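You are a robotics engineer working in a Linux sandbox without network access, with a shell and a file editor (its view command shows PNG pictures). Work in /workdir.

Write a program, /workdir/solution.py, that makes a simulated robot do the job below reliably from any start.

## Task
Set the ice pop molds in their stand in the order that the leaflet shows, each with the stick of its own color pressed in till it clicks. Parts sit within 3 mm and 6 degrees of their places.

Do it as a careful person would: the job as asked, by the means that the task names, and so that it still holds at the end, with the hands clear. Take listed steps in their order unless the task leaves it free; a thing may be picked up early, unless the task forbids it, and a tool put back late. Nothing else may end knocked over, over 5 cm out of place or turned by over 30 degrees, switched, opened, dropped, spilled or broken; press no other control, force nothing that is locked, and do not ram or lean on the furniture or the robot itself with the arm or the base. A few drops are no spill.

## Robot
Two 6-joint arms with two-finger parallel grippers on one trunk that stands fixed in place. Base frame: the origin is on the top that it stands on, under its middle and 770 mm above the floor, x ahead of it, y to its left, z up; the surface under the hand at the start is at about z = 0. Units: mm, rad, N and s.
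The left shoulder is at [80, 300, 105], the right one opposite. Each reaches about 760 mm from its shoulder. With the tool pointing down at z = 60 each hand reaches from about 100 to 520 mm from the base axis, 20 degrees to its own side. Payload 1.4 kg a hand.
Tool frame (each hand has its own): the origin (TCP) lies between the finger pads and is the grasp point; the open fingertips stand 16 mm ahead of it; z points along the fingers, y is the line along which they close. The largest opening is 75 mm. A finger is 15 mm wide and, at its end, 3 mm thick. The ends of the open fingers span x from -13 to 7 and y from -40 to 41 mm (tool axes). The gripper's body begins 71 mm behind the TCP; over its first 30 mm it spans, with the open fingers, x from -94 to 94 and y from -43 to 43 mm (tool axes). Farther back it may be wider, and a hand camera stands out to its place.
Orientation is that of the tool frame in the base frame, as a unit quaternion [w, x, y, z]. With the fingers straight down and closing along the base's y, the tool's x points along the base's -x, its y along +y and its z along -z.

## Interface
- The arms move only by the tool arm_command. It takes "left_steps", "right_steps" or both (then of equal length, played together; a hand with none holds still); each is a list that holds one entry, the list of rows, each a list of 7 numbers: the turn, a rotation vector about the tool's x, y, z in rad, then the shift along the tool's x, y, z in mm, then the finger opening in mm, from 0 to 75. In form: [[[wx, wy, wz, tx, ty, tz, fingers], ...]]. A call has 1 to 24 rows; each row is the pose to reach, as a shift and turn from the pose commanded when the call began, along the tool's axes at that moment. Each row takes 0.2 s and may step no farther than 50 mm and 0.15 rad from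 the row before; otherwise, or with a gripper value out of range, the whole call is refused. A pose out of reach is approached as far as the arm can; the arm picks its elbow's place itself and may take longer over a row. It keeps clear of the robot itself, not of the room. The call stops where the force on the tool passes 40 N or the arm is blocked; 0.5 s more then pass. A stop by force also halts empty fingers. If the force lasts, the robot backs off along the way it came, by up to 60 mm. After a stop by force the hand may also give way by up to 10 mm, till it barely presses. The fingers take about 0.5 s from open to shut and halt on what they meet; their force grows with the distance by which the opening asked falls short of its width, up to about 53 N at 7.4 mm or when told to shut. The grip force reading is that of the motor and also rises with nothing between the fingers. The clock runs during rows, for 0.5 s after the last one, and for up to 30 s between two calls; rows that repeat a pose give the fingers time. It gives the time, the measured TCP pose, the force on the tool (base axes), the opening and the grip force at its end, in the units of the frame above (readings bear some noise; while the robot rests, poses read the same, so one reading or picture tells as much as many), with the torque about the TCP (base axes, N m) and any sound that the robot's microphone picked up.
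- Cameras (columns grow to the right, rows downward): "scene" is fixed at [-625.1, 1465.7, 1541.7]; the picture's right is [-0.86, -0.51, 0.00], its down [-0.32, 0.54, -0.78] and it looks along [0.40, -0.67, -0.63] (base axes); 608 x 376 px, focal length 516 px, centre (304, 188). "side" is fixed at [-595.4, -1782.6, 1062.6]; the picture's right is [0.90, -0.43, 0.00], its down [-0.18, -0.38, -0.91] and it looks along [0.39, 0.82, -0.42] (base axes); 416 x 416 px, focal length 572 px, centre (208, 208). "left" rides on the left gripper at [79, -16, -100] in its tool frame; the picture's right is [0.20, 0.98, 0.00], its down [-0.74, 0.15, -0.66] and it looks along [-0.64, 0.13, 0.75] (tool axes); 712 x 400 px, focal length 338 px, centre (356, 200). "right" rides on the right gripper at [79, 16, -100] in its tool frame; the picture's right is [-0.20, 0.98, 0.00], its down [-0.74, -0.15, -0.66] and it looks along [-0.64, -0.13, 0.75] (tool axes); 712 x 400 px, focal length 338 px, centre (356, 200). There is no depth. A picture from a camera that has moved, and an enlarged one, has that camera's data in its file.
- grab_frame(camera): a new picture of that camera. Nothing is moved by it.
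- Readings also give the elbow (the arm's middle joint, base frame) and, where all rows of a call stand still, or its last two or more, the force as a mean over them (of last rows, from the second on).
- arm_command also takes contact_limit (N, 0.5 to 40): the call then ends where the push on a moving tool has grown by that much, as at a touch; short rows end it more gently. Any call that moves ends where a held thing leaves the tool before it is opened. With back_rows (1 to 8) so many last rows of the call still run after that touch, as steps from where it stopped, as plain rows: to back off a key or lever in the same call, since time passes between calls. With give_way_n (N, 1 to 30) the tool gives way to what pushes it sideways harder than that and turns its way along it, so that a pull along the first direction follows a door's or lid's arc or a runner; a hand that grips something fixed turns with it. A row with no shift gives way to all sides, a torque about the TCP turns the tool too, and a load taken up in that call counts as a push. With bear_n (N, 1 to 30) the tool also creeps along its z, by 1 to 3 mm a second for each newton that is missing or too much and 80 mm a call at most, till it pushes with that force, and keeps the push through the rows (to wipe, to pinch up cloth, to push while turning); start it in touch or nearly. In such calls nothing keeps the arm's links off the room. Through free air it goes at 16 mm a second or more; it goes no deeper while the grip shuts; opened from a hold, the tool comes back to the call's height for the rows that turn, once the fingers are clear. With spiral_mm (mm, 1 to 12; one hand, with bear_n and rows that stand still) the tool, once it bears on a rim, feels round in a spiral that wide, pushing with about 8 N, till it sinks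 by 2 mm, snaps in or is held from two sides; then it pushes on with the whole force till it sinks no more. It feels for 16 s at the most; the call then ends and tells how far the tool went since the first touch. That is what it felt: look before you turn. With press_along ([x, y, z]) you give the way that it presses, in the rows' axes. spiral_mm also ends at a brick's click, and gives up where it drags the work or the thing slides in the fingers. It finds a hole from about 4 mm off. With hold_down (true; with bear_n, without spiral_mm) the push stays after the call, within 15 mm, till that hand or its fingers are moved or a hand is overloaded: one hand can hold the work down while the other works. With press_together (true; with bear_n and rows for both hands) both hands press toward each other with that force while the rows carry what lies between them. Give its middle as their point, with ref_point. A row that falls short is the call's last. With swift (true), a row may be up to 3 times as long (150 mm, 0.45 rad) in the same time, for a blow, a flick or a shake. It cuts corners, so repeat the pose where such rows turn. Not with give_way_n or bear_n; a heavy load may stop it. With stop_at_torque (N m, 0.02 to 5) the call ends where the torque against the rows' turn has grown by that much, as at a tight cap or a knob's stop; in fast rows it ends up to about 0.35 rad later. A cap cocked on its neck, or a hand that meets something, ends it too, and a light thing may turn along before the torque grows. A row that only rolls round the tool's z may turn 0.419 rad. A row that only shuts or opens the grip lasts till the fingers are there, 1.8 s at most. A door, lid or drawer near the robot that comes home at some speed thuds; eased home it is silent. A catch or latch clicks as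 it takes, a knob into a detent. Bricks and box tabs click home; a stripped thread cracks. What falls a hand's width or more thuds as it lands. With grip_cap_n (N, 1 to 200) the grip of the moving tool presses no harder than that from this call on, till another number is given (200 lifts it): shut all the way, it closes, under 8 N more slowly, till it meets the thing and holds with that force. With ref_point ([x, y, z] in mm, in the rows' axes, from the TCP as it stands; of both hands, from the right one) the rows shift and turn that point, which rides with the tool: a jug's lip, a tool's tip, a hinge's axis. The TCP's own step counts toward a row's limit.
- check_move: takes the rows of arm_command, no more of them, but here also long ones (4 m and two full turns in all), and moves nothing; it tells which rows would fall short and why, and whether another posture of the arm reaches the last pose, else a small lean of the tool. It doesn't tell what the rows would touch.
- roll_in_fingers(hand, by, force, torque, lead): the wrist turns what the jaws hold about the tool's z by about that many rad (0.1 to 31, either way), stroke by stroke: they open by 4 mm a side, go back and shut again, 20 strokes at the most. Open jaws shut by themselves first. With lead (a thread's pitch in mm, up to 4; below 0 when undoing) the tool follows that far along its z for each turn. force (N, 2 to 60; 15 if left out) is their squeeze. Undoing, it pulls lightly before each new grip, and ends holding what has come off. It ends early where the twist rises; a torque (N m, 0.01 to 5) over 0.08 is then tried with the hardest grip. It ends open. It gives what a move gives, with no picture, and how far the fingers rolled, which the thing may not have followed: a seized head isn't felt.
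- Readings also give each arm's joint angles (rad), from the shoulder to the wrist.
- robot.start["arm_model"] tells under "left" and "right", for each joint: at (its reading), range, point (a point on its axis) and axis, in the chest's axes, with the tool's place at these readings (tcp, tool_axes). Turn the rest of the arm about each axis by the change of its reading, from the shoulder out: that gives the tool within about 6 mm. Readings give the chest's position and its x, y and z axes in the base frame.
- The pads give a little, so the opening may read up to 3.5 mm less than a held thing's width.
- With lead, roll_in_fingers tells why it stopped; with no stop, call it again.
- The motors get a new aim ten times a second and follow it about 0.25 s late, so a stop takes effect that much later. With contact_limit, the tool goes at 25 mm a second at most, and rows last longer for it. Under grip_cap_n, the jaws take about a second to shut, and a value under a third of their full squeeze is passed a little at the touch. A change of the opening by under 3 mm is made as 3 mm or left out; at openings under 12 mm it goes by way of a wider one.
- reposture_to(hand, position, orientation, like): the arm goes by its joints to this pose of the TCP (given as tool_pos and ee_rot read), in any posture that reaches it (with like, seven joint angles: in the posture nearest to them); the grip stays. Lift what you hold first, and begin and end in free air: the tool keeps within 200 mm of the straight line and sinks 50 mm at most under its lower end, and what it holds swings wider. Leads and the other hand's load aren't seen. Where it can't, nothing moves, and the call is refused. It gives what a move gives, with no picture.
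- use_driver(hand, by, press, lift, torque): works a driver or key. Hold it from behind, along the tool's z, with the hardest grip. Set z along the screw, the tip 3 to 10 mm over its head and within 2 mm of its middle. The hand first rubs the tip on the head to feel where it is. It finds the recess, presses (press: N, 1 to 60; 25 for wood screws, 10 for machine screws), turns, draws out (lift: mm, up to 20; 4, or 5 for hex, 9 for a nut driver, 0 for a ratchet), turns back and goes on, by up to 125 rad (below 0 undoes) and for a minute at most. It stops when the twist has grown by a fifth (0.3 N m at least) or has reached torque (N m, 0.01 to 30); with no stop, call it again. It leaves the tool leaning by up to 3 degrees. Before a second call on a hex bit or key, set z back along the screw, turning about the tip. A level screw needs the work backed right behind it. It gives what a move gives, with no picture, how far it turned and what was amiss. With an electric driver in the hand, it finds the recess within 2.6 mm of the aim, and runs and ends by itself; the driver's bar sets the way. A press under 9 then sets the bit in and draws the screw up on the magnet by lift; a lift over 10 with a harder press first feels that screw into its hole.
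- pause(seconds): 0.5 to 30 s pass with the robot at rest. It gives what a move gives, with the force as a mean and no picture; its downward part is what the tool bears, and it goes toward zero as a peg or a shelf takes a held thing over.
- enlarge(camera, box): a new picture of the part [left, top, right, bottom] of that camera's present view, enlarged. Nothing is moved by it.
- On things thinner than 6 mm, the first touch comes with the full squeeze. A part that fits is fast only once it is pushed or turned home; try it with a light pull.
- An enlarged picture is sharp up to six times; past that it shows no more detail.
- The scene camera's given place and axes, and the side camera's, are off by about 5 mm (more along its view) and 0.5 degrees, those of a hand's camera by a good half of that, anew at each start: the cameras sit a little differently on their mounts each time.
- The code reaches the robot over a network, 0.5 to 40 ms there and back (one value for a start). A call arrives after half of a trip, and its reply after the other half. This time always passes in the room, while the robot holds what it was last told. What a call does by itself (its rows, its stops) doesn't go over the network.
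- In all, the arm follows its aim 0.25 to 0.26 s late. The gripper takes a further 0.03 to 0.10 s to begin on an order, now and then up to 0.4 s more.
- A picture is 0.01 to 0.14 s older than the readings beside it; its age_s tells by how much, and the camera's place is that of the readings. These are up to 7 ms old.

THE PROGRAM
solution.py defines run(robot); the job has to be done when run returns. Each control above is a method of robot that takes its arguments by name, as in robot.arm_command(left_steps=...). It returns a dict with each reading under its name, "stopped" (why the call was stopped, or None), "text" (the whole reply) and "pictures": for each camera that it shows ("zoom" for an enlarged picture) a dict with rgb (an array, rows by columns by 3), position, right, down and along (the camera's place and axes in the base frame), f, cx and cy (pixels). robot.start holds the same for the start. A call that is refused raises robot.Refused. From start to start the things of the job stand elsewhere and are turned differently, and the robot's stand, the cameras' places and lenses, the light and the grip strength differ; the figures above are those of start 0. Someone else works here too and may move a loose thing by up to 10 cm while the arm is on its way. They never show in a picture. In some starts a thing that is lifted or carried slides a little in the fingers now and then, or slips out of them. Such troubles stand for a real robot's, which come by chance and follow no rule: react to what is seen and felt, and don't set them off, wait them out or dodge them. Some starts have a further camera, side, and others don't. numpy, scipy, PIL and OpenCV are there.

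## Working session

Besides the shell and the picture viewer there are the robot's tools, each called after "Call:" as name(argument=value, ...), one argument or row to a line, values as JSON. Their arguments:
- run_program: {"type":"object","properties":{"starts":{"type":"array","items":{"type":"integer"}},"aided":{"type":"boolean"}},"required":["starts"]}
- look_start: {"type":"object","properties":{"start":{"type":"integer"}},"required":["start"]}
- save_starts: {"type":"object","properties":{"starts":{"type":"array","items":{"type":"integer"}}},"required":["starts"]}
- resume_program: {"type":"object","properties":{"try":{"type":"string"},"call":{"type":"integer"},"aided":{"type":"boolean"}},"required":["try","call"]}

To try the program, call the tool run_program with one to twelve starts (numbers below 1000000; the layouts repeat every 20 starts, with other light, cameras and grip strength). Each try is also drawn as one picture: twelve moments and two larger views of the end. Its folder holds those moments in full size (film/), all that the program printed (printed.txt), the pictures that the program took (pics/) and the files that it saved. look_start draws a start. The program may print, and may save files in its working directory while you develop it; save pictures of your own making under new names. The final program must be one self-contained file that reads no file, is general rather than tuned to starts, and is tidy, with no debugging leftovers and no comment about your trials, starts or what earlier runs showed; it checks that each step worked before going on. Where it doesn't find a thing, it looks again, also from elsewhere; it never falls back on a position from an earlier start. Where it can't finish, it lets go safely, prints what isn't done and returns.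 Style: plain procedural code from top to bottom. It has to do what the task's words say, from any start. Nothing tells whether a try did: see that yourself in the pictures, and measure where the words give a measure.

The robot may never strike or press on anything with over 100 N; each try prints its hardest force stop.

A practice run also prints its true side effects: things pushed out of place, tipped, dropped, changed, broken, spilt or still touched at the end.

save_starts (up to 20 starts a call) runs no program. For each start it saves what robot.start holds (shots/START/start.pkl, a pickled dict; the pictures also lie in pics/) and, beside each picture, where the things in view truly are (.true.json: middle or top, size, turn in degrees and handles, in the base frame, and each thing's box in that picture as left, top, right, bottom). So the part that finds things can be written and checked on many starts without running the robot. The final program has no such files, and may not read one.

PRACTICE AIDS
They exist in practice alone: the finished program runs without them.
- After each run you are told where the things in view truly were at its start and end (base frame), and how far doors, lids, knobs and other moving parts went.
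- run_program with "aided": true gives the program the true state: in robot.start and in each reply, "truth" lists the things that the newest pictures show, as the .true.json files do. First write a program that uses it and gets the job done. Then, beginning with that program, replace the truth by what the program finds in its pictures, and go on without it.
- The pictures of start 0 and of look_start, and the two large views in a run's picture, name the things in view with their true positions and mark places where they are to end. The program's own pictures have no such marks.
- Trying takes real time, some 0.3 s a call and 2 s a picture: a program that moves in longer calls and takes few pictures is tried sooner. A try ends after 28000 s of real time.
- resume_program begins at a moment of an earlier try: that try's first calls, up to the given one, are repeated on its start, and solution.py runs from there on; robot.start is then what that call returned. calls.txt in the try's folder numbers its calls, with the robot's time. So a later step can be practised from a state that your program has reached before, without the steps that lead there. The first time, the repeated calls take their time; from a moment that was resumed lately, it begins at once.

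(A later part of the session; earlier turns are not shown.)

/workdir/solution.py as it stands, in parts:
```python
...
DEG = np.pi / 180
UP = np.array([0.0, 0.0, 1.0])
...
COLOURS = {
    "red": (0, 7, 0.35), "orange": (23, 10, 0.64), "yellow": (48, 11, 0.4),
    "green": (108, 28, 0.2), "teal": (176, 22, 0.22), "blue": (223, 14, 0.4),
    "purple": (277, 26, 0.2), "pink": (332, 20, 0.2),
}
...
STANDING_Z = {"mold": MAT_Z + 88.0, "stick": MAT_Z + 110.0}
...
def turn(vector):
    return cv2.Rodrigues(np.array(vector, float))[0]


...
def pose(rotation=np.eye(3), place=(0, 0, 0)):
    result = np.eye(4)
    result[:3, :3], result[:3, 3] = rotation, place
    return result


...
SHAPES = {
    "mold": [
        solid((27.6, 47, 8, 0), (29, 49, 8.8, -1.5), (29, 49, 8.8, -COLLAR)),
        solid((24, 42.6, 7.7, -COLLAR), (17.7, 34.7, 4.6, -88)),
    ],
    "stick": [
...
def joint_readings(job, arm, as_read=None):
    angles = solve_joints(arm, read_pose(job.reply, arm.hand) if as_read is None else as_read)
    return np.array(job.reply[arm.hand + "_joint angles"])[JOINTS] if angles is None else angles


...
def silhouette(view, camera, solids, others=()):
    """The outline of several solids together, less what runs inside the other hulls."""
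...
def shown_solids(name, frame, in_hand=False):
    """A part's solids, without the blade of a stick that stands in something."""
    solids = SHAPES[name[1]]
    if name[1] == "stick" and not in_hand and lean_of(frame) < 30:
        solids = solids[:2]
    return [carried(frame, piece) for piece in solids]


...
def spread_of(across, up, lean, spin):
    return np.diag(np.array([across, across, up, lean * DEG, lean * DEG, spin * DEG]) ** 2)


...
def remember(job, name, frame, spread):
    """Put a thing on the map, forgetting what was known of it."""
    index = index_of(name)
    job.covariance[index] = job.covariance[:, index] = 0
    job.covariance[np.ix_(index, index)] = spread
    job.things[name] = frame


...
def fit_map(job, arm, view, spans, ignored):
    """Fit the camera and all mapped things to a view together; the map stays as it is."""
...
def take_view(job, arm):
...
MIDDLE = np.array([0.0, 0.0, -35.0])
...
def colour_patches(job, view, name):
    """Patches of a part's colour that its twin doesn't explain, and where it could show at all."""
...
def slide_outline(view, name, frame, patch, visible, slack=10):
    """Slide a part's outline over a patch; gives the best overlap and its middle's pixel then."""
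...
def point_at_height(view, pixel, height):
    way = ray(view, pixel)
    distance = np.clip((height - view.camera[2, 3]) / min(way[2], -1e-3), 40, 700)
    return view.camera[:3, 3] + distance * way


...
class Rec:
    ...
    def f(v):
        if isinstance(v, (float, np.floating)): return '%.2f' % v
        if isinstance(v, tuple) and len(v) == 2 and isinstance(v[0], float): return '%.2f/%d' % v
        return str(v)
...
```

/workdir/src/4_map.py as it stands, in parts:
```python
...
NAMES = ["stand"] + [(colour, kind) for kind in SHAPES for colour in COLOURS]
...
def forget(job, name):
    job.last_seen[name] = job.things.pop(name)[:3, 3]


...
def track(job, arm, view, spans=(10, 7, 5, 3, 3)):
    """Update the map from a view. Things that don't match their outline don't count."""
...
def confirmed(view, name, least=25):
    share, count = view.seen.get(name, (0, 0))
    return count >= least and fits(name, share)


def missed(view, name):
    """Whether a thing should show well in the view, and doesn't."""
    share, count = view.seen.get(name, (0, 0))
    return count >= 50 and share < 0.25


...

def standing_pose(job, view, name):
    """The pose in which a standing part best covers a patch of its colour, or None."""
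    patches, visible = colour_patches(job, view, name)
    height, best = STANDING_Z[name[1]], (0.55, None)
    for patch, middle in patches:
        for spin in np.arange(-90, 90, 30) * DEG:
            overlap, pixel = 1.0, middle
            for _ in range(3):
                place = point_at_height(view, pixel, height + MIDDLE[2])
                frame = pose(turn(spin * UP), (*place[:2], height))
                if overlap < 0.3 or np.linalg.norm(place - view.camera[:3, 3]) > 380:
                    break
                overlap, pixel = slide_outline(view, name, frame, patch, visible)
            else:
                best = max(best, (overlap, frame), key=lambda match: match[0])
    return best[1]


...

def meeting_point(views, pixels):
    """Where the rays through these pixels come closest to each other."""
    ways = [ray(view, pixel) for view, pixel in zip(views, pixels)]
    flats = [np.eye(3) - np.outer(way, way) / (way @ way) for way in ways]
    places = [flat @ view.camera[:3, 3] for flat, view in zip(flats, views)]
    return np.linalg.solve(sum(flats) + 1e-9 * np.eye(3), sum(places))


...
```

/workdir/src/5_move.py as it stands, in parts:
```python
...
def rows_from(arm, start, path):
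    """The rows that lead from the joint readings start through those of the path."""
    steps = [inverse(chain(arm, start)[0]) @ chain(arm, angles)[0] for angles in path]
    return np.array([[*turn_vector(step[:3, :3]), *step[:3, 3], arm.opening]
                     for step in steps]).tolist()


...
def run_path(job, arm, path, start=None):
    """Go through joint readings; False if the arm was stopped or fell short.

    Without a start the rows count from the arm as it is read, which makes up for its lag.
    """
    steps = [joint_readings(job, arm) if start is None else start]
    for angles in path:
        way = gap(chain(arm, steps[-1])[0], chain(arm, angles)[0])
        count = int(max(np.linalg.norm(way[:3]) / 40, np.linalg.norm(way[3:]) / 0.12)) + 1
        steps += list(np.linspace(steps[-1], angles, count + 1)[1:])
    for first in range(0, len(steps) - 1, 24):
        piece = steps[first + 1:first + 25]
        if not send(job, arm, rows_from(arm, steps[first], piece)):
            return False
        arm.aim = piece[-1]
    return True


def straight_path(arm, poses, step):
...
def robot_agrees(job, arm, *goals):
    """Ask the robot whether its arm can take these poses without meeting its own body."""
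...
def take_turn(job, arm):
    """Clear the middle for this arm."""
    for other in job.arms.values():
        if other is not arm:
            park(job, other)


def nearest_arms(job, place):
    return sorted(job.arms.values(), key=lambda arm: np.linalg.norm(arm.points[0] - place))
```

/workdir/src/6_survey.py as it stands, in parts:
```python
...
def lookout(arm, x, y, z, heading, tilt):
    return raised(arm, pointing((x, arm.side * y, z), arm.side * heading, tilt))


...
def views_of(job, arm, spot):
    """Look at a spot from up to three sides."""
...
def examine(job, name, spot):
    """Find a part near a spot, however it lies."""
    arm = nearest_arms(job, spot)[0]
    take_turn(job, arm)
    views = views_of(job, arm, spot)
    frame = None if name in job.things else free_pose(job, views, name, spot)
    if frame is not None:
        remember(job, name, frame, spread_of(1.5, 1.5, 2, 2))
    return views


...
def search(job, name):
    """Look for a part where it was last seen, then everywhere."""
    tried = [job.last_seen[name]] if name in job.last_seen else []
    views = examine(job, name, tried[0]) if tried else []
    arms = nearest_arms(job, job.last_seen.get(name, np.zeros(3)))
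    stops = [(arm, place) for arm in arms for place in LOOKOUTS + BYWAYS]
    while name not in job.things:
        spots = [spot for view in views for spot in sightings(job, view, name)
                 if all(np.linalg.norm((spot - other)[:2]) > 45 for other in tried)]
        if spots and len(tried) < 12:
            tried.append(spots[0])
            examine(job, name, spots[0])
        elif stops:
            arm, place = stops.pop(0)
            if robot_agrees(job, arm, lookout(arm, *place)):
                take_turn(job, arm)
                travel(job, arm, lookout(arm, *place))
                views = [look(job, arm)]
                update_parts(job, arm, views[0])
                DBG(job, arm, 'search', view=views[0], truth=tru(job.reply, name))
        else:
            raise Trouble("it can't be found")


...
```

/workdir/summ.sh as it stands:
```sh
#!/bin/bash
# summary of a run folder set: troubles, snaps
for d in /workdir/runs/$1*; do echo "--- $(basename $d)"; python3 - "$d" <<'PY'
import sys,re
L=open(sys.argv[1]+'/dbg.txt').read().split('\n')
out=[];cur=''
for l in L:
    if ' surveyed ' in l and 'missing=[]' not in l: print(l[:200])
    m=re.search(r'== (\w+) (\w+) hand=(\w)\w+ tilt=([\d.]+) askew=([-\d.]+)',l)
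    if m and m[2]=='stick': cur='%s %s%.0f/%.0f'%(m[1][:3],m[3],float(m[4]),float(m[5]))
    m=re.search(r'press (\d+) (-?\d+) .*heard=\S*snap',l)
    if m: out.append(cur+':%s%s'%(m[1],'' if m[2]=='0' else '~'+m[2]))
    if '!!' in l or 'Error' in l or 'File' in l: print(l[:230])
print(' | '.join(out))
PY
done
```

View /workdir/v/a.png

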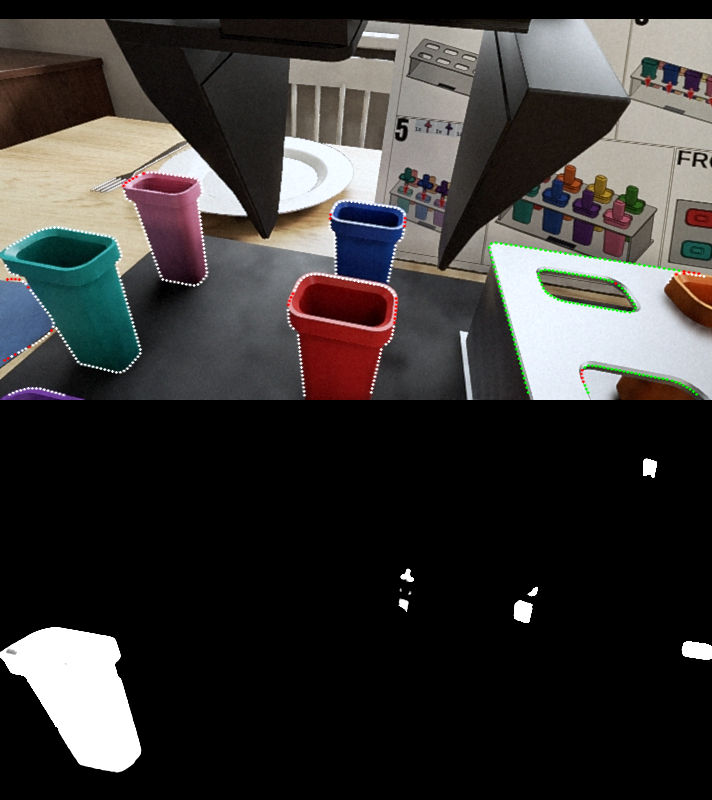

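```bash
cd /workdir && cat > t24.py <<'E'
import pickle,cv2,copy,sys,numpy as np
from multiprocessing import Pool
import solution as S
from solution import *
H=[h for h in pickle.load(open('h1.pkl','rb')) if h['tag'] in ('survey','check','seated')]
def mk(h):
    old=copy.deepcopy(h['job']); old.things={n:t.pose for n,t in old.things.items()}
    old.done=set(); old.last_seen={}; old.rails=[]
    arm=old.arms[h['hand']]
    pic=dict(h['pic'],rgb=cv2.imread(h['file'])[...,::-1].copy())
    old.robot=SimpleNamespace(grab_frame=lambda camera:{'pictures':{camera:pic}},log=[])
    v=take_view(old,arm); v.camera=h['camera']
    return old,arm,v
def best_match(job,view,name):
    patches, visible = colour_patches(job, view, name)
    height, best = STANDING_Z[name[1]], (0.45, None)
    for patch, middle in patches:
        for spin in np.arange(-90, 90, 30) * DEG:
            overlap, pixel = 1.0, middle
            for _ in range(3):
                place = point_at_height(view, pixel, height + MIDDLE[2])
                frame = pose(turn(spin * UP), (*place[:2], height))
                if overlap < 0.3 or np.linalg.norm(place - view.camera[:3, 3]) > 380: break
                overlap, pixel = slide_outline(view, name, frame, patch, visible)
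            else: best = max(best, (overlap, frame), key=lambda m: m[0])
    return best
def one(k):
    h=H[k]; job,arm,view=mk(h); out=[]
    full=dict(job.things); cov=job.covariance.copy()
    for colour in COLOURS:
        job.things={n:f for n,f in full.items() if n=='stand' or n[0]!=colour or (abs(f[1,3]-10)<150)}
        res=[]
        for kind in SHAPES:
            name=colour,kind
            if name in job.things: continue
            ov,frame=best_match(job,view,name)
            if frame is not None: res.append((ov,name,frame))
        for ov,name,frame in res:
            trial=SimpleNamespace(things=dict(job.things),covariance=cov.copy())
            remember(trial,name,frame,spread_of(20, 0.3, 0.1 if name[1] == "mold" else 1, 15))
            fit=fit_map(trial,arm,view,(14,12,10,8,6,4,3),())
            sh,c=fit.seen.get(name,(0,0)); f=fit.frames[name]
            n=len(silhouette(view,fit.camera,shown_solids(name,f))[0])
            X={'mold':dict(green=(237,230),purple=(237,305),orange=(237,380),red=(315,230),teal=(315,380),blue=(393,230),yellow=(393,305),pink=(393,380)),'stick':dict(red=(237,-360),pink=(237,-285),teal=(236,-210),blue=(316,-360),yellow=(316,-210),green=(392,-360),orange=(392,-285),purple=(392,-210))}
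            ok=np.linalg.norm(f[:2,3]-X[name[1]][colour])<22
            out.append((ok,ov==max(r[0] for r in res),ov,sh,c,c/max(n,1),name,f[:2,3].round(),k,h['tag']))
    return out
if __name__=='__main__':
    print(len(H))
    with Pool(4) as p: R=sum(p.map(one,range(0,len(H),2)),[])
    pickle.dump(R,open('r24.pkl','wb'))
E
nproc; time python3 t24.py; python3 - <<'E'
import pickle,numpy as np
R=pickle.load(open('/workdir/r24.pkl','rb'))
T=[r for r in R if r[0]]; F=[r for r in R if not r[0]]
print(len(T),len(F),'true losing',sum(not r[1] for r in T))
print('false with share>.55 winning:')
for r in F:
    if r[3]>.55 and r[1]: print('%.2f %.2f %d %.2f'%r[2:6],r[6:])
print('false losing share>.65',sum(r[3]>.65 and not r[1] for r in F))
a=np.array([r[2:6] for r in T if r[1]]); print(np.percentile(a,[5,10,25,50,75],axis=0).round(2))
for r in T:
    if not r[1]: print('lose %.2f %.2f %d %.2f'%r[2:6],r[6:])
E
```

```text
2
236
310 205 true losing 13
false with share>.55 winning:
0.56 0.94 16 0.14 (('red', 'mold'), array([330., 252.]), 8, 'seated')
0.52 0.71 14 0.20 (('green', 'stick'), array([509.,  -5.]), 18, 'check')
0.54 0.71 14 0.35 (('green', 'stick'), array([ 511., -134.]), 32, 'seated')
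0.52 0.67 18 0.38 (('red', 'stick'), array([510., -48.]), 52, 'seated')
0.69 0.58 38 0.37 (('blue', 'stick'), array([206., 390.]), 94, 'check')
0.47 0.64 14 0.28 (('teal', 'stick'), array([454., -27.]), 114, 'seated')
0.46 0.62 16 0.35 (('pink', 'stick'), array([ 461., -162.]), 124, 'check')
0.63 0.90 30 0.28 (('blue', 'stick'), array([195., 388.]), 144, 'check')
0.46 0.67 15 0.33 (('teal', 'stick'), array([450., -32.]), 164, 'seated')
0.54 0.56 18 0.34 (('red', 'stick'), array([512., -42.]), 200, 'seated')
0.50 0.75 12 0.27 (('green', 'stick'), array([516., -10.]), 200, 'seated')
0.51 0.75 16 0.24 (('green', 'stick'), array([511., -14.]), 210, 'check')
0.49 0.65 17 0.22 (('green', 'stick'), array([ 484., -151.]), 218, 'seated')
false losing share>.65 4
[[ 0.59  0.74 30.    0.26]
 [ 0.64  0.78 37.    0.44]
 [ 0.74  0.85 47.    0.62]
 [ 0.83  0.91 72.    0.77]
 [ 0.91  0.96 88.    0.86]]
lose 0.62 0.66 29 0.44 (('blue', 'mold'), array([391., 233.]), 0, 'check')
lose 0.73 1.00 46 0.20 (('purple', 'mold'), array([237., 307.]), 10, 'check')
lose 0.66 1.00 43 0.17 (('teal', 'mold'), array([313., 382.]), 48, 'check')
lose 0.66 1.00 44 0.18 (('purple', 'mold'), array([236., 306.]), 54, 'check')
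lose 0.75 0.94 35 0.24 (('blue', 'mold'), array([392., 229.]), 56, 'check')
lose 0.62 0.94 31 0.47 (('blue', 'mold'), array([396., 229.]), 94, 'check')
lose 0.74 1.00 48 0.20 (('purple', 'mold'), array([240., 305.]), 104, 'check')
lose 0.59 0.61 28 0.42 (('blue', 'mold'), array([384., 230.]), 144, 'check')
lose 0.73 1.00 47 0.20 (('purple', 'mold'), array([232., 306.]), 154, 'check')
lose 0.58 1.00 35 0.14 (('teal', 'mold'), array([315., 379.]), 196, 'check')
lose 0.60 0.65 31 0.48 (('pink', 'mold'), array([389., 378.]), 198, 'check')
lose 0.63 1.00 40 0.16 (('purple', 'mold'), array([237., 303.]), 202, 'check')
lose 0.74 1.00 34 0.23 (('blue', 'mold'), array([393., 227.]), 204, 'check')
real	2m29.212s
user	4m54.917s
sys	0m0.884s
```

```bash
cd /workdir && python3 - <<'E'
import re
p='src/4_map.py'; s=open(p).read()
a=s.index('def standing_pose'); b=s.index('def meeting_point')
s=s[:a]+'''def standing_match(job, view, name):
    """How well a standing part can cover a patch of its colour, and its pose then."""
    patches, visible = colour_patches(job, view, name)
    height, best = STANDING_Z[name[1]], (0.0, None)
    for patch, middle in patches:
        for spin in np.arange(-90, 90, 30) * DEG:
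            overlap, pixel = 1.0, middle
            for _ in range(3):
                place = point_at_height(view, pixel, height + MIDDLE[2])
                frame = pose(turn(spin * UP), (*place[:2], height))
                if overlap < 0.3 or np.linalg.norm(place - view.camera[:3, 3]) > 380:
                    break
                overlap, pixel = slide_outline(view, name, frame, patch, visible)
            else:
                best = max(best, (overlap, frame), key=lambda match: match[0])
    return best


def shows_plainly(view, fit, name):
    """Whether much of a part's outline is in the view, and matches."""
    share, count = fit.seen.get(name, (0, 0))
    whole = silhouette(view, fit.camera, shown_solids(name, fit.frames[name]))[0]
    return share > 0.68 and count > max(25, 0.44 * len(whole))


def update_parts(job, arm, view):
    """Drop the parts that are gone from their places, and map those that stand elsewhere."""
    for name in NAMES[1:]:
        if name not in job.done and missed(view, name):
            forget(job, name)
    certain = [*job.done, arm.held and arm.held.name]
    certain += [name for name in view.seen if confirmed(view, name, 8)]
    trial = SimpleNamespace(things=dict(job.things), covariance=job.covariance.copy())
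    found, spans = {}, (14, 12, 10, 8, 6, 4, 3)
    for colour in COLOURS:
        matches = [(*standing_match(job, view, (colour, kind)), (colour, kind))
                   for kind in SHAPES if (colour, kind) not in certain]
        overlap, frame, name = max(matches, key=lambda match: match[0], default=(0, None, None))
        if overlap > 0.55:
            found[name] = frame, spread_of(20, 0.3, 0.1 if name[1] == "mold" else 1, 15)
            remember(trial, name, *found[name])
    fit = fit_map(trial, arm, view, spans, ()) if found else None
    added = [name for name in found if shows_plainly(view, fit, name)]
    for name in added:
        remember(job, name, *found[name])
    if added:
        track(job, arm, view, (*spans, 3))


'''+s[b:]
open(p,'w').write(s)

p='src/5_move.py'; s=open(p).read()
s=s.replace('''        return False
    rows = rows_from(arm, joint_readings(job, arm), path)
    try:
        return "fall short"''','''        return False
    take_turn(job, arm)
    rows = rows_from(arm, joint_readings(job, arm), path)
    try:
        return "fall short"''')
open(p,'w').write(s)
p='src/6_survey.py'; s=open(p).read()
s=s.replace('''            if robot_agrees(job, arm, lookout(arm, *place)):
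                take_turn(job, arm)
''','''            if robot_agrees(job, arm, lookout(arm, *place)):
''')
s=s.replace('''    arm = nearest_arms(job, spot)[0]
    take_turn(job, arm)
    views = views_of(job, arm, spot)
''','''    views = views_of(job, nearest_arms(job, spot)[0], spot)
''')
open(p,'w').write(s)
E
./mk.sh; SRC=/workdir/solution.py V=1 STOP=27 python3 rep.py 027_start4 'survey' | head -20
```

```text
4 t5 survey n=5
6 t7 survey n=8
8 t9 survey n=8
10 t12 survey n=8
12 t15 survey n=9
14 t18 survey n=10
17 t23 survey n=13
19 t25 survey n=15
21 t27 survey n=15
23 t30 survey n=17
25 t33 survey n=17
27 t36 survey n=17
```

Call:
run_program(
  starts=[4,5,6,7,8,9],
  aided=true,
)

```text
start 4: the program ran to its end; ended at 601 s after 503 calls; force stops 0; side effects: none; picture: runs/028_start4/film.png
truly, at the start (base frame, mm): red ice pop mold middle [315.0, 230.0, 53.0], turned -90.0 degrees; orange ice pop mold middle [237.0, 380.0, 53.0], turned -90.0 degrees; yellow ice pop mold middle [393.0, 305.0, 53.0], turned -90.0 degrees; green ice pop mold middle [237.0, 230.0, 53.0], turned -90.0 degrees; teal ice pop mold middle [315.0, 380.0, 53.0], turned -90.0 degrees; blue ice pop mold middle [393.0, 230.0, 53.0], turned -90.0 degrees; purple ice pop mold middle [237.0, 305.0, 53.0], turned -90.0 degrees; pink ice pop mold middle [393.0, 380.0, 53.0], turned -90.0 degrees; red ice pop stick middle [237.0, -360.0, 66.0], turned -90.0 degrees; orange ice pop stick middle [393.0, -285.0, 66.0], turned -90.0 degrees; yellow ice pop stick middle [316.0, -210.0, 66.0], turned -90.0 degrees; green ice pop stick middle [392.0, -360.0, 66.0], turned -90.0 degrees; teal ice pop stick middle [236.0, -210.0, 66.0], turned -90.0 degrees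; blue ice pop stick middle [316.0, -360.0, 66.0], turned -90.0 degrees; purple ice pop stick middle [392.0, -210.0, 66.0], turned -90.0 degrees; pink ice pop stick middle [237.0, -285.0, 66.0], turned -90.0 degrees
truly, at the end (base frame, mm): red ice pop mold middle [354.0, 108.0, 61.0], turned -90.0 degrees; orange ice pop mold middle [355.0, 43.0, 61.0], turned -88.0 degrees; yellow ice pop mold middle [355.0, -24.0, 61.0], turned -90.0 degrees; green ice pop mold middle [356.0, -90.0, 61.0], turned -90.0 degrees; teal ice pop mold middle [295.0, 108.0, 61.0], turned -90.0 degrees; blue ice pop mold middle [295.0, 42.0, 61.0], turned -90.0 degrees; purple ice pop mold middle [295.0, -24.0, 61.0], turned -90.0 degrees; red ice pop stick middle [354.0, 109.0, 97.0], turned -90.0 degrees; orange ice pop stick middle [355.0, 42.0, 96.0], turned -88.0 degrees; yellow ice pop stick middle [355.0, -23.0, 96.0], turned -89.0 degrees; green ice pop stick middle [356.0, -90.0, 97.0], turned -88.0 degrees; teal ice pop stick middle [295.0, 108.0, 97.0], turned -91.0 degrees; blue ice pop stick middle [295.0, 42.0, 96.0], turned -90.0 degrees; purple ice pop stick middle [295.0, -24.0, 96.0], turned -89.0 degrees; pink ice pop stick middle [295.0, -89.0, 96.0], turned -90.0 degrees; water glass middle [445.0, -560.0, 60.0], turned 90.0 degrees
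not done: []

start 5: the program ran to its end; ended at 596 s after 521 calls; force stops 0; side effects: none; picture: runs/028_start5/film.png
truly, at the start (base frame, mm): red ice pop mold middle [315.0, 230.0, 53.0], turned -90.0 degrees; orange ice pop mold middle [237.0, 380.0, 53.0], turned -90.0 degrees; yellow ice pop mold middle [393.0, 305.0, 53.0], turned -90.0 degrees; green ice pop mold middle [237.0, 230.0, 53.0], turned -90.0 degrees; teal ice pop mold middle [315.0, 380.0, 53.0], turned -90.0 degrees; blue ice pop mold middle [393.0, 230.0, 53.0], turned -90.0 degrees; purple ice pop mold middle [237.0, 305.0, 53.0], turned -90.0 degrees; pink ice pop mold middle [393.0, 380.0, 53.0], turned -90.0 degrees; red ice pop stick middle [237.0, -360.0, 66.0], turned -90.0 degrees; orange ice pop stick middle [392.0, -284.0, 66.0], turned -90.0 degrees; yellow ice pop stick middle [316.0, -210.0, 66.0], turned -90.0 degrees; green ice pop stick middle [392.0, -360.0, 66.0], turned -90.0 degrees; teal ice pop stick middle [236.0, -210.0, 66.0], turned -90.0 degrees; blue ice pop stick middle [316.0, -360.0, 66.0], turned -90.0 degrees; purple ice pop stick middle [392.0, -210.0, 66.0], turned -90.0 degrees; pink ice pop stick middle [237.0, -285.0, 66.0], turned -90.0 degrees
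truly, at the end (base frame, mm): red ice pop mold middle [355.0, 110.0, 61.0], turned -90.0 degrees; orange ice pop mold middle [354.0, 43.0, 61.0], turned -90.0 degrees; yellow ice pop mold middle [355.0, -24.0, 61.0], turned -90.0 degrees; green ice pop mold middle [355.0, -89.0, 61.0], turned -91.0 degrees; teal ice pop mold middle [295.0, 110.0, 61.0], turned -90.0 degrees; blue ice pop mold middle [294.0, 43.0, 61.0], turned -90.0 degrees; purple ice pop mold middle [294.0, -24.0, 61.0], turned -90.0 degrees; pink ice pop mold middle [295.0, -89.0, 61.0], turned -91.0 degrees; red ice pop stick middle [355.0, 110.0, 96.0], turned -87.0 degrees; orange ice pop stick middle [354.0, 43.0, 96.0], turned -89.0 degrees; yellow ice pop stick middle [355.0, -23.0, 96.0], turned -91.0 degrees; green ice pop stick middle [355.0, -88.0, 96.0], turned -90.0 degrees; teal ice pop stick middle [295.0, 110.0, 96.0], turned -90.0 degrees; blue ice pop stick middle [294.0, 43.0, 96.0], turned -90.0 degrees; purple ice pop stick middle [294.0, -23.0, 96.0], turned -91.0 degrees; pink ice pop stick middle [295.0, -89.0, 97.0], turned -91.0 degrees
not done: []

start 6: the program ran to its end; ended at 683 s after 584 calls; force stops 0; side effects: none; picture: runs/028_start6/film.png
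truly, at the start (base frame, mm): red ice pop mold middle [315.0, 230.0, 53.0], turned -90.0 degrees; orange ice pop mold middle [237.0, 380.0, 53.0], turned -90.0 degrees; yellow ice pop mold middle [393.0, 305.0, 53.0], turned -90.0 degrees; green ice pop mold middle [237.0, 230.0, 53.0], turned -90.0 degrees; teal ice pop mold middle [315.0, 380.0, 53.0], turned -90.0 degrees; blue ice pop mold middle [393.0, 230.0, 53.0], turned -90.0 degrees; purple ice pop mold middle [237.0, 305.0, 53.0], turned -90.0 degrees; pink ice pop mold middle [393.0, 380.0, 53.0], turned -90.0 degrees; red ice pop stick middle [237.0, -360.0, 66.0], turned -90.0 degrees; orange ice pop stick middle [392.0, -285.0, 66.0], turned -90.0 degrees; yellow ice pop stick middle [316.0, -210.0, 66.0], turned -90.0 degrees; green ice pop stick middle [392.0, -360.0, 66.0], turned -90.0 degrees; teal ice pop stick middle [236.0, -210.0, 66.0], turned -90.0 degrees; blue ice pop stick middle [316.0, -360.0, 66.0], turned -90.0 degrees; purple ice pop stick middle [392.0, -210.0, 66.0], turned -90.0 degrees; pink ice pop stick middle [237.0, -285.0, 66.0], turned -90.0 degrees
truly, at the end (base frame, mm): red ice pop mold middle [355.0, 108.0, 61.0], turned -90.0 degrees; orange ice pop mold middle [354.0, 42.0, 61.0], turned -90.0 degrees; yellow ice pop mold middle [354.0, -24.0, 61.0], turned -90.0 degrees; green ice pop mold middle [354.0, -90.0, 61.0], turned -90.0 degrees; teal ice pop mold middle [295.0, 109.0, 61.0], turned -91.0 degrees; blue ice pop mold middle [295.0, 43.0, 61.0], turned -90.0 degrees; purple ice pop mold middle [295.0, -23.0, 61.0], turned -90.0 degrees; pink ice pop mold middle [295.0, -89.0, 61.0], turned -88.0 degrees; red ice pop stick middle [355.0, 108.0,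 96.0], turned -89.0 degrees; orange ice pop stick middle [354.0, 43.0, 96.0], turned -90.0 degrees; yellow ice pop stick middle [354.0, -24.0, 96.0], turned -88.0 degrees; green ice pop stick middle [354.0, -89.0, 96.0], turned -90.0 degrees; teal ice pop stick middle [295.0, 108.0, 97.0], turned -90.0 degrees; blue ice pop stick middle [295.0, 43.0, 97.0], turned -91.0 degrees; purple ice pop stick middle [295.0, -23.0, 97.0], turned -91.0 degrees; pink ice pop stick middle [295.0, -88.0, 96.0], turned -89.0 degrees
not done: []

start 7: the program ran to its end; ended at 568 s after 472 calls; force stops 0; side effects: none; picture: runs/028_start7/film.png
truly, at the start (base frame, mm): red ice pop mold middle [315.0, 230.0, 53.0], turned -90.0 degrees; orange ice pop mold middle [237.0, 380.0, 53.0], turned -90.0 degrees; yellow ice pop mold middle [393.0, 305.0, 53.0], turned -90.0 degrees; green ice pop mold middle [237.0, 230.0, 53.0], turned -90.0 degrees; teal ice pop mold middle [315.0, 380.0, 53.0], turned -90.0 degrees; blue ice pop mold middle [393.0, 230.0, 53.0], turned -90.0 degrees; purple ice pop mold middle [237.0, 305.0, 53.0], turned -90.0 degrees; pink ice pop mold middle [393.0, 380.0, 53.0], turned -90.0 degrees; red ice pop stick middle [237.0, -360.0, 66.0], turned -90.0 degrees; orange ice pop stick middle [394.0, -285.0, 66.0], turned -90.0 degrees; yellow ice pop stick middle [316.0, -210.0, 66.0], turned -90.0 degrees; green ice pop stick middle [392.0, -360.0, 66.0], turned -90.0 degrees; teal ice pop stick middle [236.0, -210.0, 66.0], turned -90.0 degrees; blue ice pop stick middle [316.0, -360.0, 66.0], turned -90.0 degrees; purple ice pop stick middle [392.0, -210.0, 66.0], turned -90.0 degrees; pink ice pop stick middle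 [237.0, -285.0, 66.0], turned -90.0 degrees
truly, at the end (base frame, mm): red ice pop mold middle [355.0, 109.0, 61.0], turned -90.0 degrees; orange ice pop mold middle [356.0, 43.0, 61.0], turned -90.0 degrees; yellow ice pop mold middle [355.0, -24.0, 61.0], turned -90.0 degrees; green ice pop mold middle [356.0, -90.0, 61.0], turned -90.0 degrees; teal ice pop mold middle [296.0, 110.0, 61.0], turned -90.0 degrees; blue ice pop mold middle [295.0, 42.0, 61.0], turned -90.0 degrees; purple ice pop mold middle [296.0, -24.0, 61.0], turned -90.0 degrees; pink ice pop mold middle [295.0, -88.0, 61.0], turned -90.0 degrees; red ice pop stick middle [355.0, 108.0, 97.0], turned -90.0 degrees; orange ice pop stick middle [356.0, 43.0, 96.0], turned -89.0 degrees; yellow ice pop stick middle [355.0, -24.0, 96.0], turned -90.0 degrees; green ice pop stick middle [356.0, -89.0, 96.0], turned -90.0 degrees; teal ice pop stick middle [296.0, 109.0, 97.0], turned -86.0 degrees; blue ice pop stick middle [295.0, 43.0, 96.0], turned -89.0 degrees; purple ice pop stick middle [296.0, -24.0, 96.0], turned -89.0 degrees; pink ice pop stick middle [295.0, -89.0, 97.0], turned -90.0 degrees
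not done: []

start 8: the program ran to its end; ended at 674 s after 2412 calls; force stops 0; side effects: none; picture: runs/028_start8/film.png
truly, at the start (base frame, mm): red ice pop mold middle [315.0, 230.0, 53.0], turned -90.0 degrees; orange ice pop mold middle [237.0, 380.0, 53.0], turned -90.0 degrees; yellow ice pop mold middle [393.0, 305.0, 53.0], turned -90.0 degrees; green ice pop mold middle [237.0, 230.0, 53.0], turned -90.0 degrees; teal ice pop mold middle [315.0, 380.0, 53.0], turned -90.0 degrees; blue ice pop mold middle [393.0, 230.0, 53.0], turned -90.0 degrees; purple ice pop mold middle [237.0, 305.0, 53.0], turned -90.0 degrees; pink ice pop mold middle [393.0, 380.0, 53.0], turned -90.0 degrees; red ice pop stick middle [237.0, -360.0, 66.0], turned -90.0 degrees; orange ice pop stick middle [392.0, -285.0, 66.0], turned -90.0 degrees; yellow ice pop stick middle [316.0, -210.0, 66.0], turned -90.0 degrees; green ice pop stick middle [392.0, -360.0, 66.0], turned -90.0 degrees; teal ice pop stick middle [236.0, -210.0, 66.0], turned -90.0 degrees; blue ice pop stick middle [316.0, -360.0, 66.0], turned -90.0 degrees; purple ice pop stick middle [392.0, -210.0, 66.0], turned -90.0 degrees; pink ice pop stick middle [237.0, -285.0, 66.0], turned -90.0 degrees
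truly, at the end (base frame, mm): red ice pop mold middle [354.0, 109.0, 61.0], turned -90.0 degrees; orange ice pop mold middle [354.0, 42.0, 61.0], turned -90.0 degrees; yellow ice pop mold middle [355.0, -24.0, 61.0], turned -90.0 degrees; green ice pop mold middle [354.0, -89.0, 61.0], turned -90.0 degrees; teal ice pop mold middle [294.0, 108.0, 61.0], turned -90.0 degrees; blue ice pop mold middle [294.0, 43.0, 61.0], turned -90.0 degrees; purple ice pop mold middle [236.0, 245.0, 31.0], turned -91.0 degrees; pink ice pop mold middle [294.0, -90.0, 61.0], turned -90.0 degrees; red ice pop stick middle [354.0, 110.0, 97.0], turned -91.0 degrees; orange ice pop stick middle [354.0, 42.0, 97.0], turned -90.0 degrees; yellow ice pop stick middle [355.0, -23.0, 96.0], turned -88.0 degrees; green ice pop stick middle [354.0, -90.0, 97.0], turned -91.0 degrees; teal ice pop stick middle [294.0, 109.0, 97.0], turned -91.0 degrees; blue ice pop stick middle [294.0, 43.0, 96.0], turned -90.0 degrees; purple ice pop stick middle [392.0, -210.0, 66.0], turned -90.0 degrees; pink ice pop stick middle [294.0, -90.0, 97.0], turned -87.0 degrees
not done: [('purple', 'mold'), ('purple', 'stick')]

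start 9: the program ran to its end; ended at 529 s after 434 calls; force stops 0; side effects: none; picture: runs/028_start9/film.png
truly, at the start (base frame, mm): red ice pop mold middle [315.0, 230.0, 53.0], turned -90.0 degrees; orange ice pop mold middle [237.0, 380.0, 53.0], turned -90.0 degrees; yellow ice pop mold middle [393.0, 305.0, 53.0], turned -90.0 degrees; green ice pop mold middle [237.0, 230.0, 53.0], turned -90.0 degrees; teal ice pop mold middle [315.0, 380.0, 53.0], turned -90.0 degrees; blue ice pop mold middle [393.0, 230.0, 53.0], turned -90.0 degrees; purple ice pop mold middle [237.0, 305.0, 53.0], turned -90.0 degrees; pink ice pop mold middle [393.0, 380.0, 53.0], turned -90.0 degrees; red ice pop stick middle [237.0, -360.0, 66.0], turned -90.0 degrees; orange ice pop stick middle [393.0, -285.0, 66.0], turned -90.0 degrees; yellow ice pop stick middle [316.0, -210.0, 66.0], turned -90.0 degrees; green ice pop stick middle [392.0, -360.0, 66.0], turned -90.0 degrees; teal ice pop stick middle [236.0, -210.0, 66.0], turned -90.0 degrees; blue ice pop stick middle [316.0, -360.0, 66.0], turned -90.0 degrees; purple ice pop stick middle [392.0, -210.0, 66.0], turned -90.0 degrees; pink ice pop stick middle [237.0, -285.0, 66.0], turned -90.0 degrees
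truly, at the end (base frame, mm): red ice pop mold middle [354.0, 108.0, 61.0], turned -90.0 degrees; orange ice pop mold middle [354.0, 42.0, 61.0], turned -90.0 degrees; yellow ice pop mold middle [356.0, -23.0, 61.0], turned -90.0 degrees; green ice pop mold middle [356.0, -89.0, 61.0], turned -90.0 degrees; teal ice pop mold middle [295.0, 108.0, 61.0], turned -91.0 degrees; blue ice pop mold middle [294.0, 43.0, 61.0], turned -90.0 degrees; purple ice pop mold middle [295.0, -24.0, 61.0], turned -90.0 degrees; pink ice pop mold middle [294.0, -90.0, 61.0], turned -90.0 degrees; red ice pop stick middle [354.0, 109.0, 97.0], turned -90.0 degrees; orange ice pop stick middle [354.0, 42.0, 97.0], turned -90.0 degrees; yellow ice pop stick middle [356.0, -24.0, 97.0], turned -90.0 degrees; green ice pop stick middle [356.0, -89.0, 96.0], turned -90.0 degrees; teal ice pop stick middle [295.0, 109.0, 97.0], turned -91.0 degrees; blue ice pop stick middle [294.0, 43.0, 96.0], turned -90.0 degrees; purple ice pop stick middle [295.0, -24.0, 96.0], turned -90.0 degrees; pink ice pop stick middle [295.0, -90.0, 96.0], turned -90.0 degrees
not done: []
```

```bash
cd /workdir; rm -rf src_v3; cp -r src src_v3; ./summ.sh 028; grep -n -E "free|turning|close" runs/028_start8/dbg.txt | cut -c1-260 | head -40
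```

```text
--- 028_start4
27 t36 surveyed missing=[('pink', 'stick')] readings=5 kinds=1
red r35/15:22 | ora r32/0:22~1 | yel r25/0:22 | gre r20/0:22~2 | tea r32/15:16 | blu r25/15:22 | pur r25/0:22 | pin r20/0:22
--- 028_start5
27 t35 surveyed missing=[('orange', 'mold'), ('pink', 'stick')] readings=5 kinds=1
red r35/15:22~4 | ora r25/15:22~2 | gre r20/0:22 | tea r32/15:22 | blu r22/15:22 | pur r22/0:22 | pin r20/0:10
--- 028_start6
27 t36 surveyed missing=[('green', 'stick'), ('pink', 'stick')] readings=6 kinds=1
319 t357 !! stand doubted 
452 t527 !! seat_part (('teal', 'stick'),): something is not where it was stop=None truth=([236.0, -210.0, 66.0], -90.0, 1, [13.0, 119.0])
red r40/15:28 | ora r35/0:22 | yel r28/0:22~2 | gre r22/0:22 | tea r35/15:16 | blu r28/15:16 | pur r28/0:16 | pin r22/0:22
--- 028_start7
342 t409 !! seat_part (('teal', 'stick'),): it does not click stop=None truth=([294.0, 100.0, 101.0], -91.0, 4, [46.0, 155.0])
red r35/15:10 | ora r25/15:22 | yel r25/0:22 | gre r20/0:22 | tea l20/0:22~4 | blu r25/15:22~4 | pin r20/0:16
--- 028_start8
27 t35 surveyed missing=[('pink', 'stick')] readings=6 kinds=1
103 t125 !! seat_part (('orange', 'mold'),): it slipped out of the fingers stop=stopped in row 12 (left hand): the held thing left the tool; the comma truth=([272.0, 189.0, 53.0], -90.0, 1, [9.0, 98.0])
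462 t223 !! seat_part (('purple', 'mold'),): no grip suits it stop=None truth=([236.0, 245.0, 31.0], -91.0, 85, [3.0, 59.0])
741 t223 !! seat_part (('purple', 'mold'),): no grip suits it stop=None truth=([236.0, 245.0, 31.0], -91.0, 85, [3.0, 59.0])
1020 t223 !! seat_part (('purple', 'mold'),): no grip suits it stop=None truth=([236.0, 245.0, 31.0], -91.0, 85, [3.0, 59.0])
1299 t223 !! seat_part (('purple', 'mold'),): no grip suits it stop=None truth=([236.0, 245.0, 31.0], -91.0, 85, [3.0, 59.0])
1578 t223 !! seat_part (('purple', 'mold'),): no grip suits it stop=None truth=([236.0, 245.0, 31.0], -91.0, 85, [3.0, 59.0])
1857 t223 !! seat_part (('purple', 'mold'),): no grip suits it stop=None truth=([236.0, 245.0, 31.0], -91.0, 85, [3.0, 59.0])
2136 t223 !! seat_part (('purple', 'mold'),): no grip suits it stop=None truth=([236.0, 245.0, 31.0], -91.0, 85, [3.0, 59.0])
red r35/15:16 | yel r22/0:22 | gre r20/0:16 | blu r22/15:22~2 | pin r20/0:22~4
--- 028_start9
red r35/15:22 | ora r32/0:16 | yel r25/0:10 | tea r32/15:16 | pur r25/0:22 | pin r20/0:22
15:33 t41 close spot=[ 488.7 -152.2   50. ]
16:36 t45 close spot=[ 488.7 -152.2   50. ]
17:39 t48 close spot=[ 488.7 -152.2   50. ]
18:39 t48 free share=0.24 overlap=0.23 views=3 pose=[ 515.4 -150.8   80.1] r[ 3.   4.6 87.8] mid=[ 510.9 -151.6   27.3] lean=4.98 truth=([237.0, -285.0, 66.0], -90.0, 0, [13.0, 119.0])
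20:45 t55 close spot=[ 252.1 -284.9   50. ]
21:48 t59 close spot=[ 252.1 -284.9   50. ]
22:51 t62 close spot=[ 252.1 -284.9   50. ]
43:106 t128 close spot=[286.1 140.1 202.4]
44:109 t133 close spot=[286.1 140.1 202.4]
45:112 t136 close spot=[286.1 140.1 202.4]
54:134 t160 close spot=[236.6 304.4  97.5]
55:137 t165 close spot=[236.6 304.4  97.5]
56:140 t168 close spot=[236.6 304.4  97.5]
57:140 t168 free share=0.97 overlap=0.88 views=2 pose=[233.7 199.6  36.4] r[84.5 -1.6 -1.4] mid=[235.2 243.4  32.1] lean=84.47 truth=([236.0, 245.0, 31.0], -91.0, 85, [3.0, 59.0])
```

```bash
cd /workdir && cat calls.py | head -30; python3 calls.py 028_start8 98 104 | cut -c1-400; sed -n 40,44p runs/028_start8/dbg.txt | cut -c1-200; python3 - <<'E'
import pickle,numpy as np
np.set_printoptions(precision=1,suppress=True,linewidth=200)
start,log=pickle.load(open('/workdir/runs/028_start8/log.pkl','rb'))
for i in (101,102):
    n,k,r=log[i]; print(i+1,n,r['text'][:700]); print(np.array(k['left_steps'][0])[:,3:6].T)
E
```

```text
import sys,glob,pickle,numpy as np
run=glob.glob(f'/workdir/runs/*{sys.argv[1]}*')[-1]
start,log=pickle.load(open(run+'/log.pkl','rb'))
a=int(sys.argv[2]); b=int(sys.argv[3]) if len(sys.argv)>3 else len(log)
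for i,(n,k,r) in list(enumerate(log,1))[a-1 if a>0 else a:b]:
    if isinstance(r,tuple): print(i,n,r); continue
    if n=='arm_command':
        h='left' if 'left_steps' in k else 'right'; rows=k[h+'_steps'][0]
        print(i,'t',r['time'],h[0],len(rows),np.round(rows[-1],1).tolist(),'->',r[h+'_tool_pos'],'F',r[h+'_force'],'w',r[h+'_gripper_width'],r.get('heard',''),(r['stopped'] or '')[:150],'OUT' if 'out of reach' in r['text'] else '')
    else: print(i,n,k)
98 t 116.5 l 4 [0.0, -0.0, 0.0, 12.0, -0.1, 48.7, 69.0] -> [235.8, 379.8, 98.1] F [1.1, -0.1, 0.7] w 68.6   
99 grab_frame {'camera': 'left'}
100 t 117.5 l 1 [-0.0, -0.0, -0.0, 2.1, 0.7, 0.9, 69.0] -> [234.2, 380.4, 95.8] F [2.2, -0.3, 1.2] w 68.6   
101 t 119.7 l 1 [0, 0, 0, 0, 0, 0, 0] -> [233.9, 380.8, 96.0] F [0.7, 0.2, 0.8] w 48.7   
102 t 121.5 l 4 [-0.0, -0.0, -0.0, -14.5, 0.4, -39.5, 0.0] -> [234.5, 379.6, 137.4] F [-0.2, 0.1, -1.4] w 47.9   
103 t 124.9 l 16 [0.0, -0.0, -0.0, -100.1, -332.8, -43.1, 0.0] -> [285.8, 141.3, 202.0] F [0.0, -1.3, 1.1] w 30.2 thud stopped in row 12 (left hand): the held thing left the tool; the commanded pose is now the measured one 
104 check_move {'left_steps': [[[0.3762314829376529, 0.12854472018232083, 1.3421425443886983, 13.079758600167054, 67.8485430642126, 8.227437843790923, 0.0]]]}
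97 t115 check seen=0.86/80 err=[-0.3 -0.   0.  -1. ]
99 t116 check seen=0.91/133 err=[-0.3 -0.1  0.1 -1. ]
103 t125 !! seat_part (('orange', 'mold'),): it slipped out of the fingers stop=stopped in row 12 (left hand): the held thing left the tool; the comma truth=([272.0, 189.0, 53.0], -90.0, 1, [9.0, 98.0
106 t128 close spot=[286.1 140.1 202.4]
109 t133 close spot=[286.1 140.1 202.4]
102 arm_command time: 121.5
left_tool_pos: [234.5, 379.6, 137.4]
left_ee_rot: [0.169, 0.014, 0.986, 0.003]
left_force: [-0.2, 0.1, -1.4]
left_moment: [-0.01, -0.06, -0.05]
left_gripper_width: 47.9
left_finger_force: 14.9
left_joint angles: [-0.454, -0.443, 0.0, 2.112, 1.168, 1.424, -0.463]
left_elbow: [-24.1, 259.1, 344.0]
right_tool_pos: [297.3, -322.9, 199.6]
right_ee_rot: [0.202, -0.045, 0.978, -0.004]
right_force: [0.1, 0.0, -0.1]
right_moment: [-0.04, -0.01, 0.0]
right_gripper_width: 75.0
right_finger_force: 0.2
right_joint angles: [-0.098, -0.29, 0.0, 1.778, 1.25, 1.522, -0.18]
right_elbow: [5.0, -295.0, 358.1]
left joints allow a turn about the tool's z of: [1.571, -2.793]
chest position: [0.1, 0.1, 
[[ -3.6  -7.2 -10.9 -14.5]
 [  0.1   0.2   0.3   0.4]
 [ -9.9 -19.7 -29.6 -39.5]]
103 arm_command time: 124.9
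left_tool_pos: [285.8, 141.3, 202.0]
left_ee_rot: [0.174, 0.011, 0.985, -0.011]
left_force: [0.0, -1.3, 1.1]
left_moment: [0.07, 0.02, 0.04]
left_gripper_width: 30.2
left_finger_force: 0.1
left_joint angles: [0.637, -0.08, 0.0, 1.587, 1.335, 1.756, 0.586]
left_elbow: [59.3, 301.0, 367.9]
right_tool_pos: [297.3, -322.9, 199.6]
right_ee_rot: [0.202, -0.045, 0.978, -0.004]
right_force: [-0.3, 1.2, -0.9]
right_moment: [-0.03, -0.01, -0.01]
right_gripper_width: 75.0
right_finger_force: 0.1
right_joint angles: [-0.098, -0.29, 0.0, 1.778, 1.25, 1.522, -0.18]
right_elbow: [5.0, -295.0, 358.1]
left joints allow a turn about the tool's z of: [2.793, -1.396]
chest position: [0.1, 0.1, 105.1
[[  -6.9  -13.7  -20.6  -27.2  -33.8  -40.4  -47.   -53.6  -60.2  -66.8  -73.4  -80.1  -86.7  -93.4 -100.1 -100.1]
 [   0.2    0.4    0.6  -27.2  -55.   -82.8 -110.6 -138.5 -166.2 -194.  -221.8 -249.5 -277.3 -305.  -332.8 -332.8]
 [ -18.6  -37.3  -55.9  -54.6  -53.3  -52.   -50.8  -49.7  -48.6  -47.6  -46.6  -45.6  -44.7  -43.9  -43.1  -43.1]]
```

```bash
cd /workdir && STOP=141 N=6 python3 rep.py 028_start8 'close'
```

```text
(no output)
```

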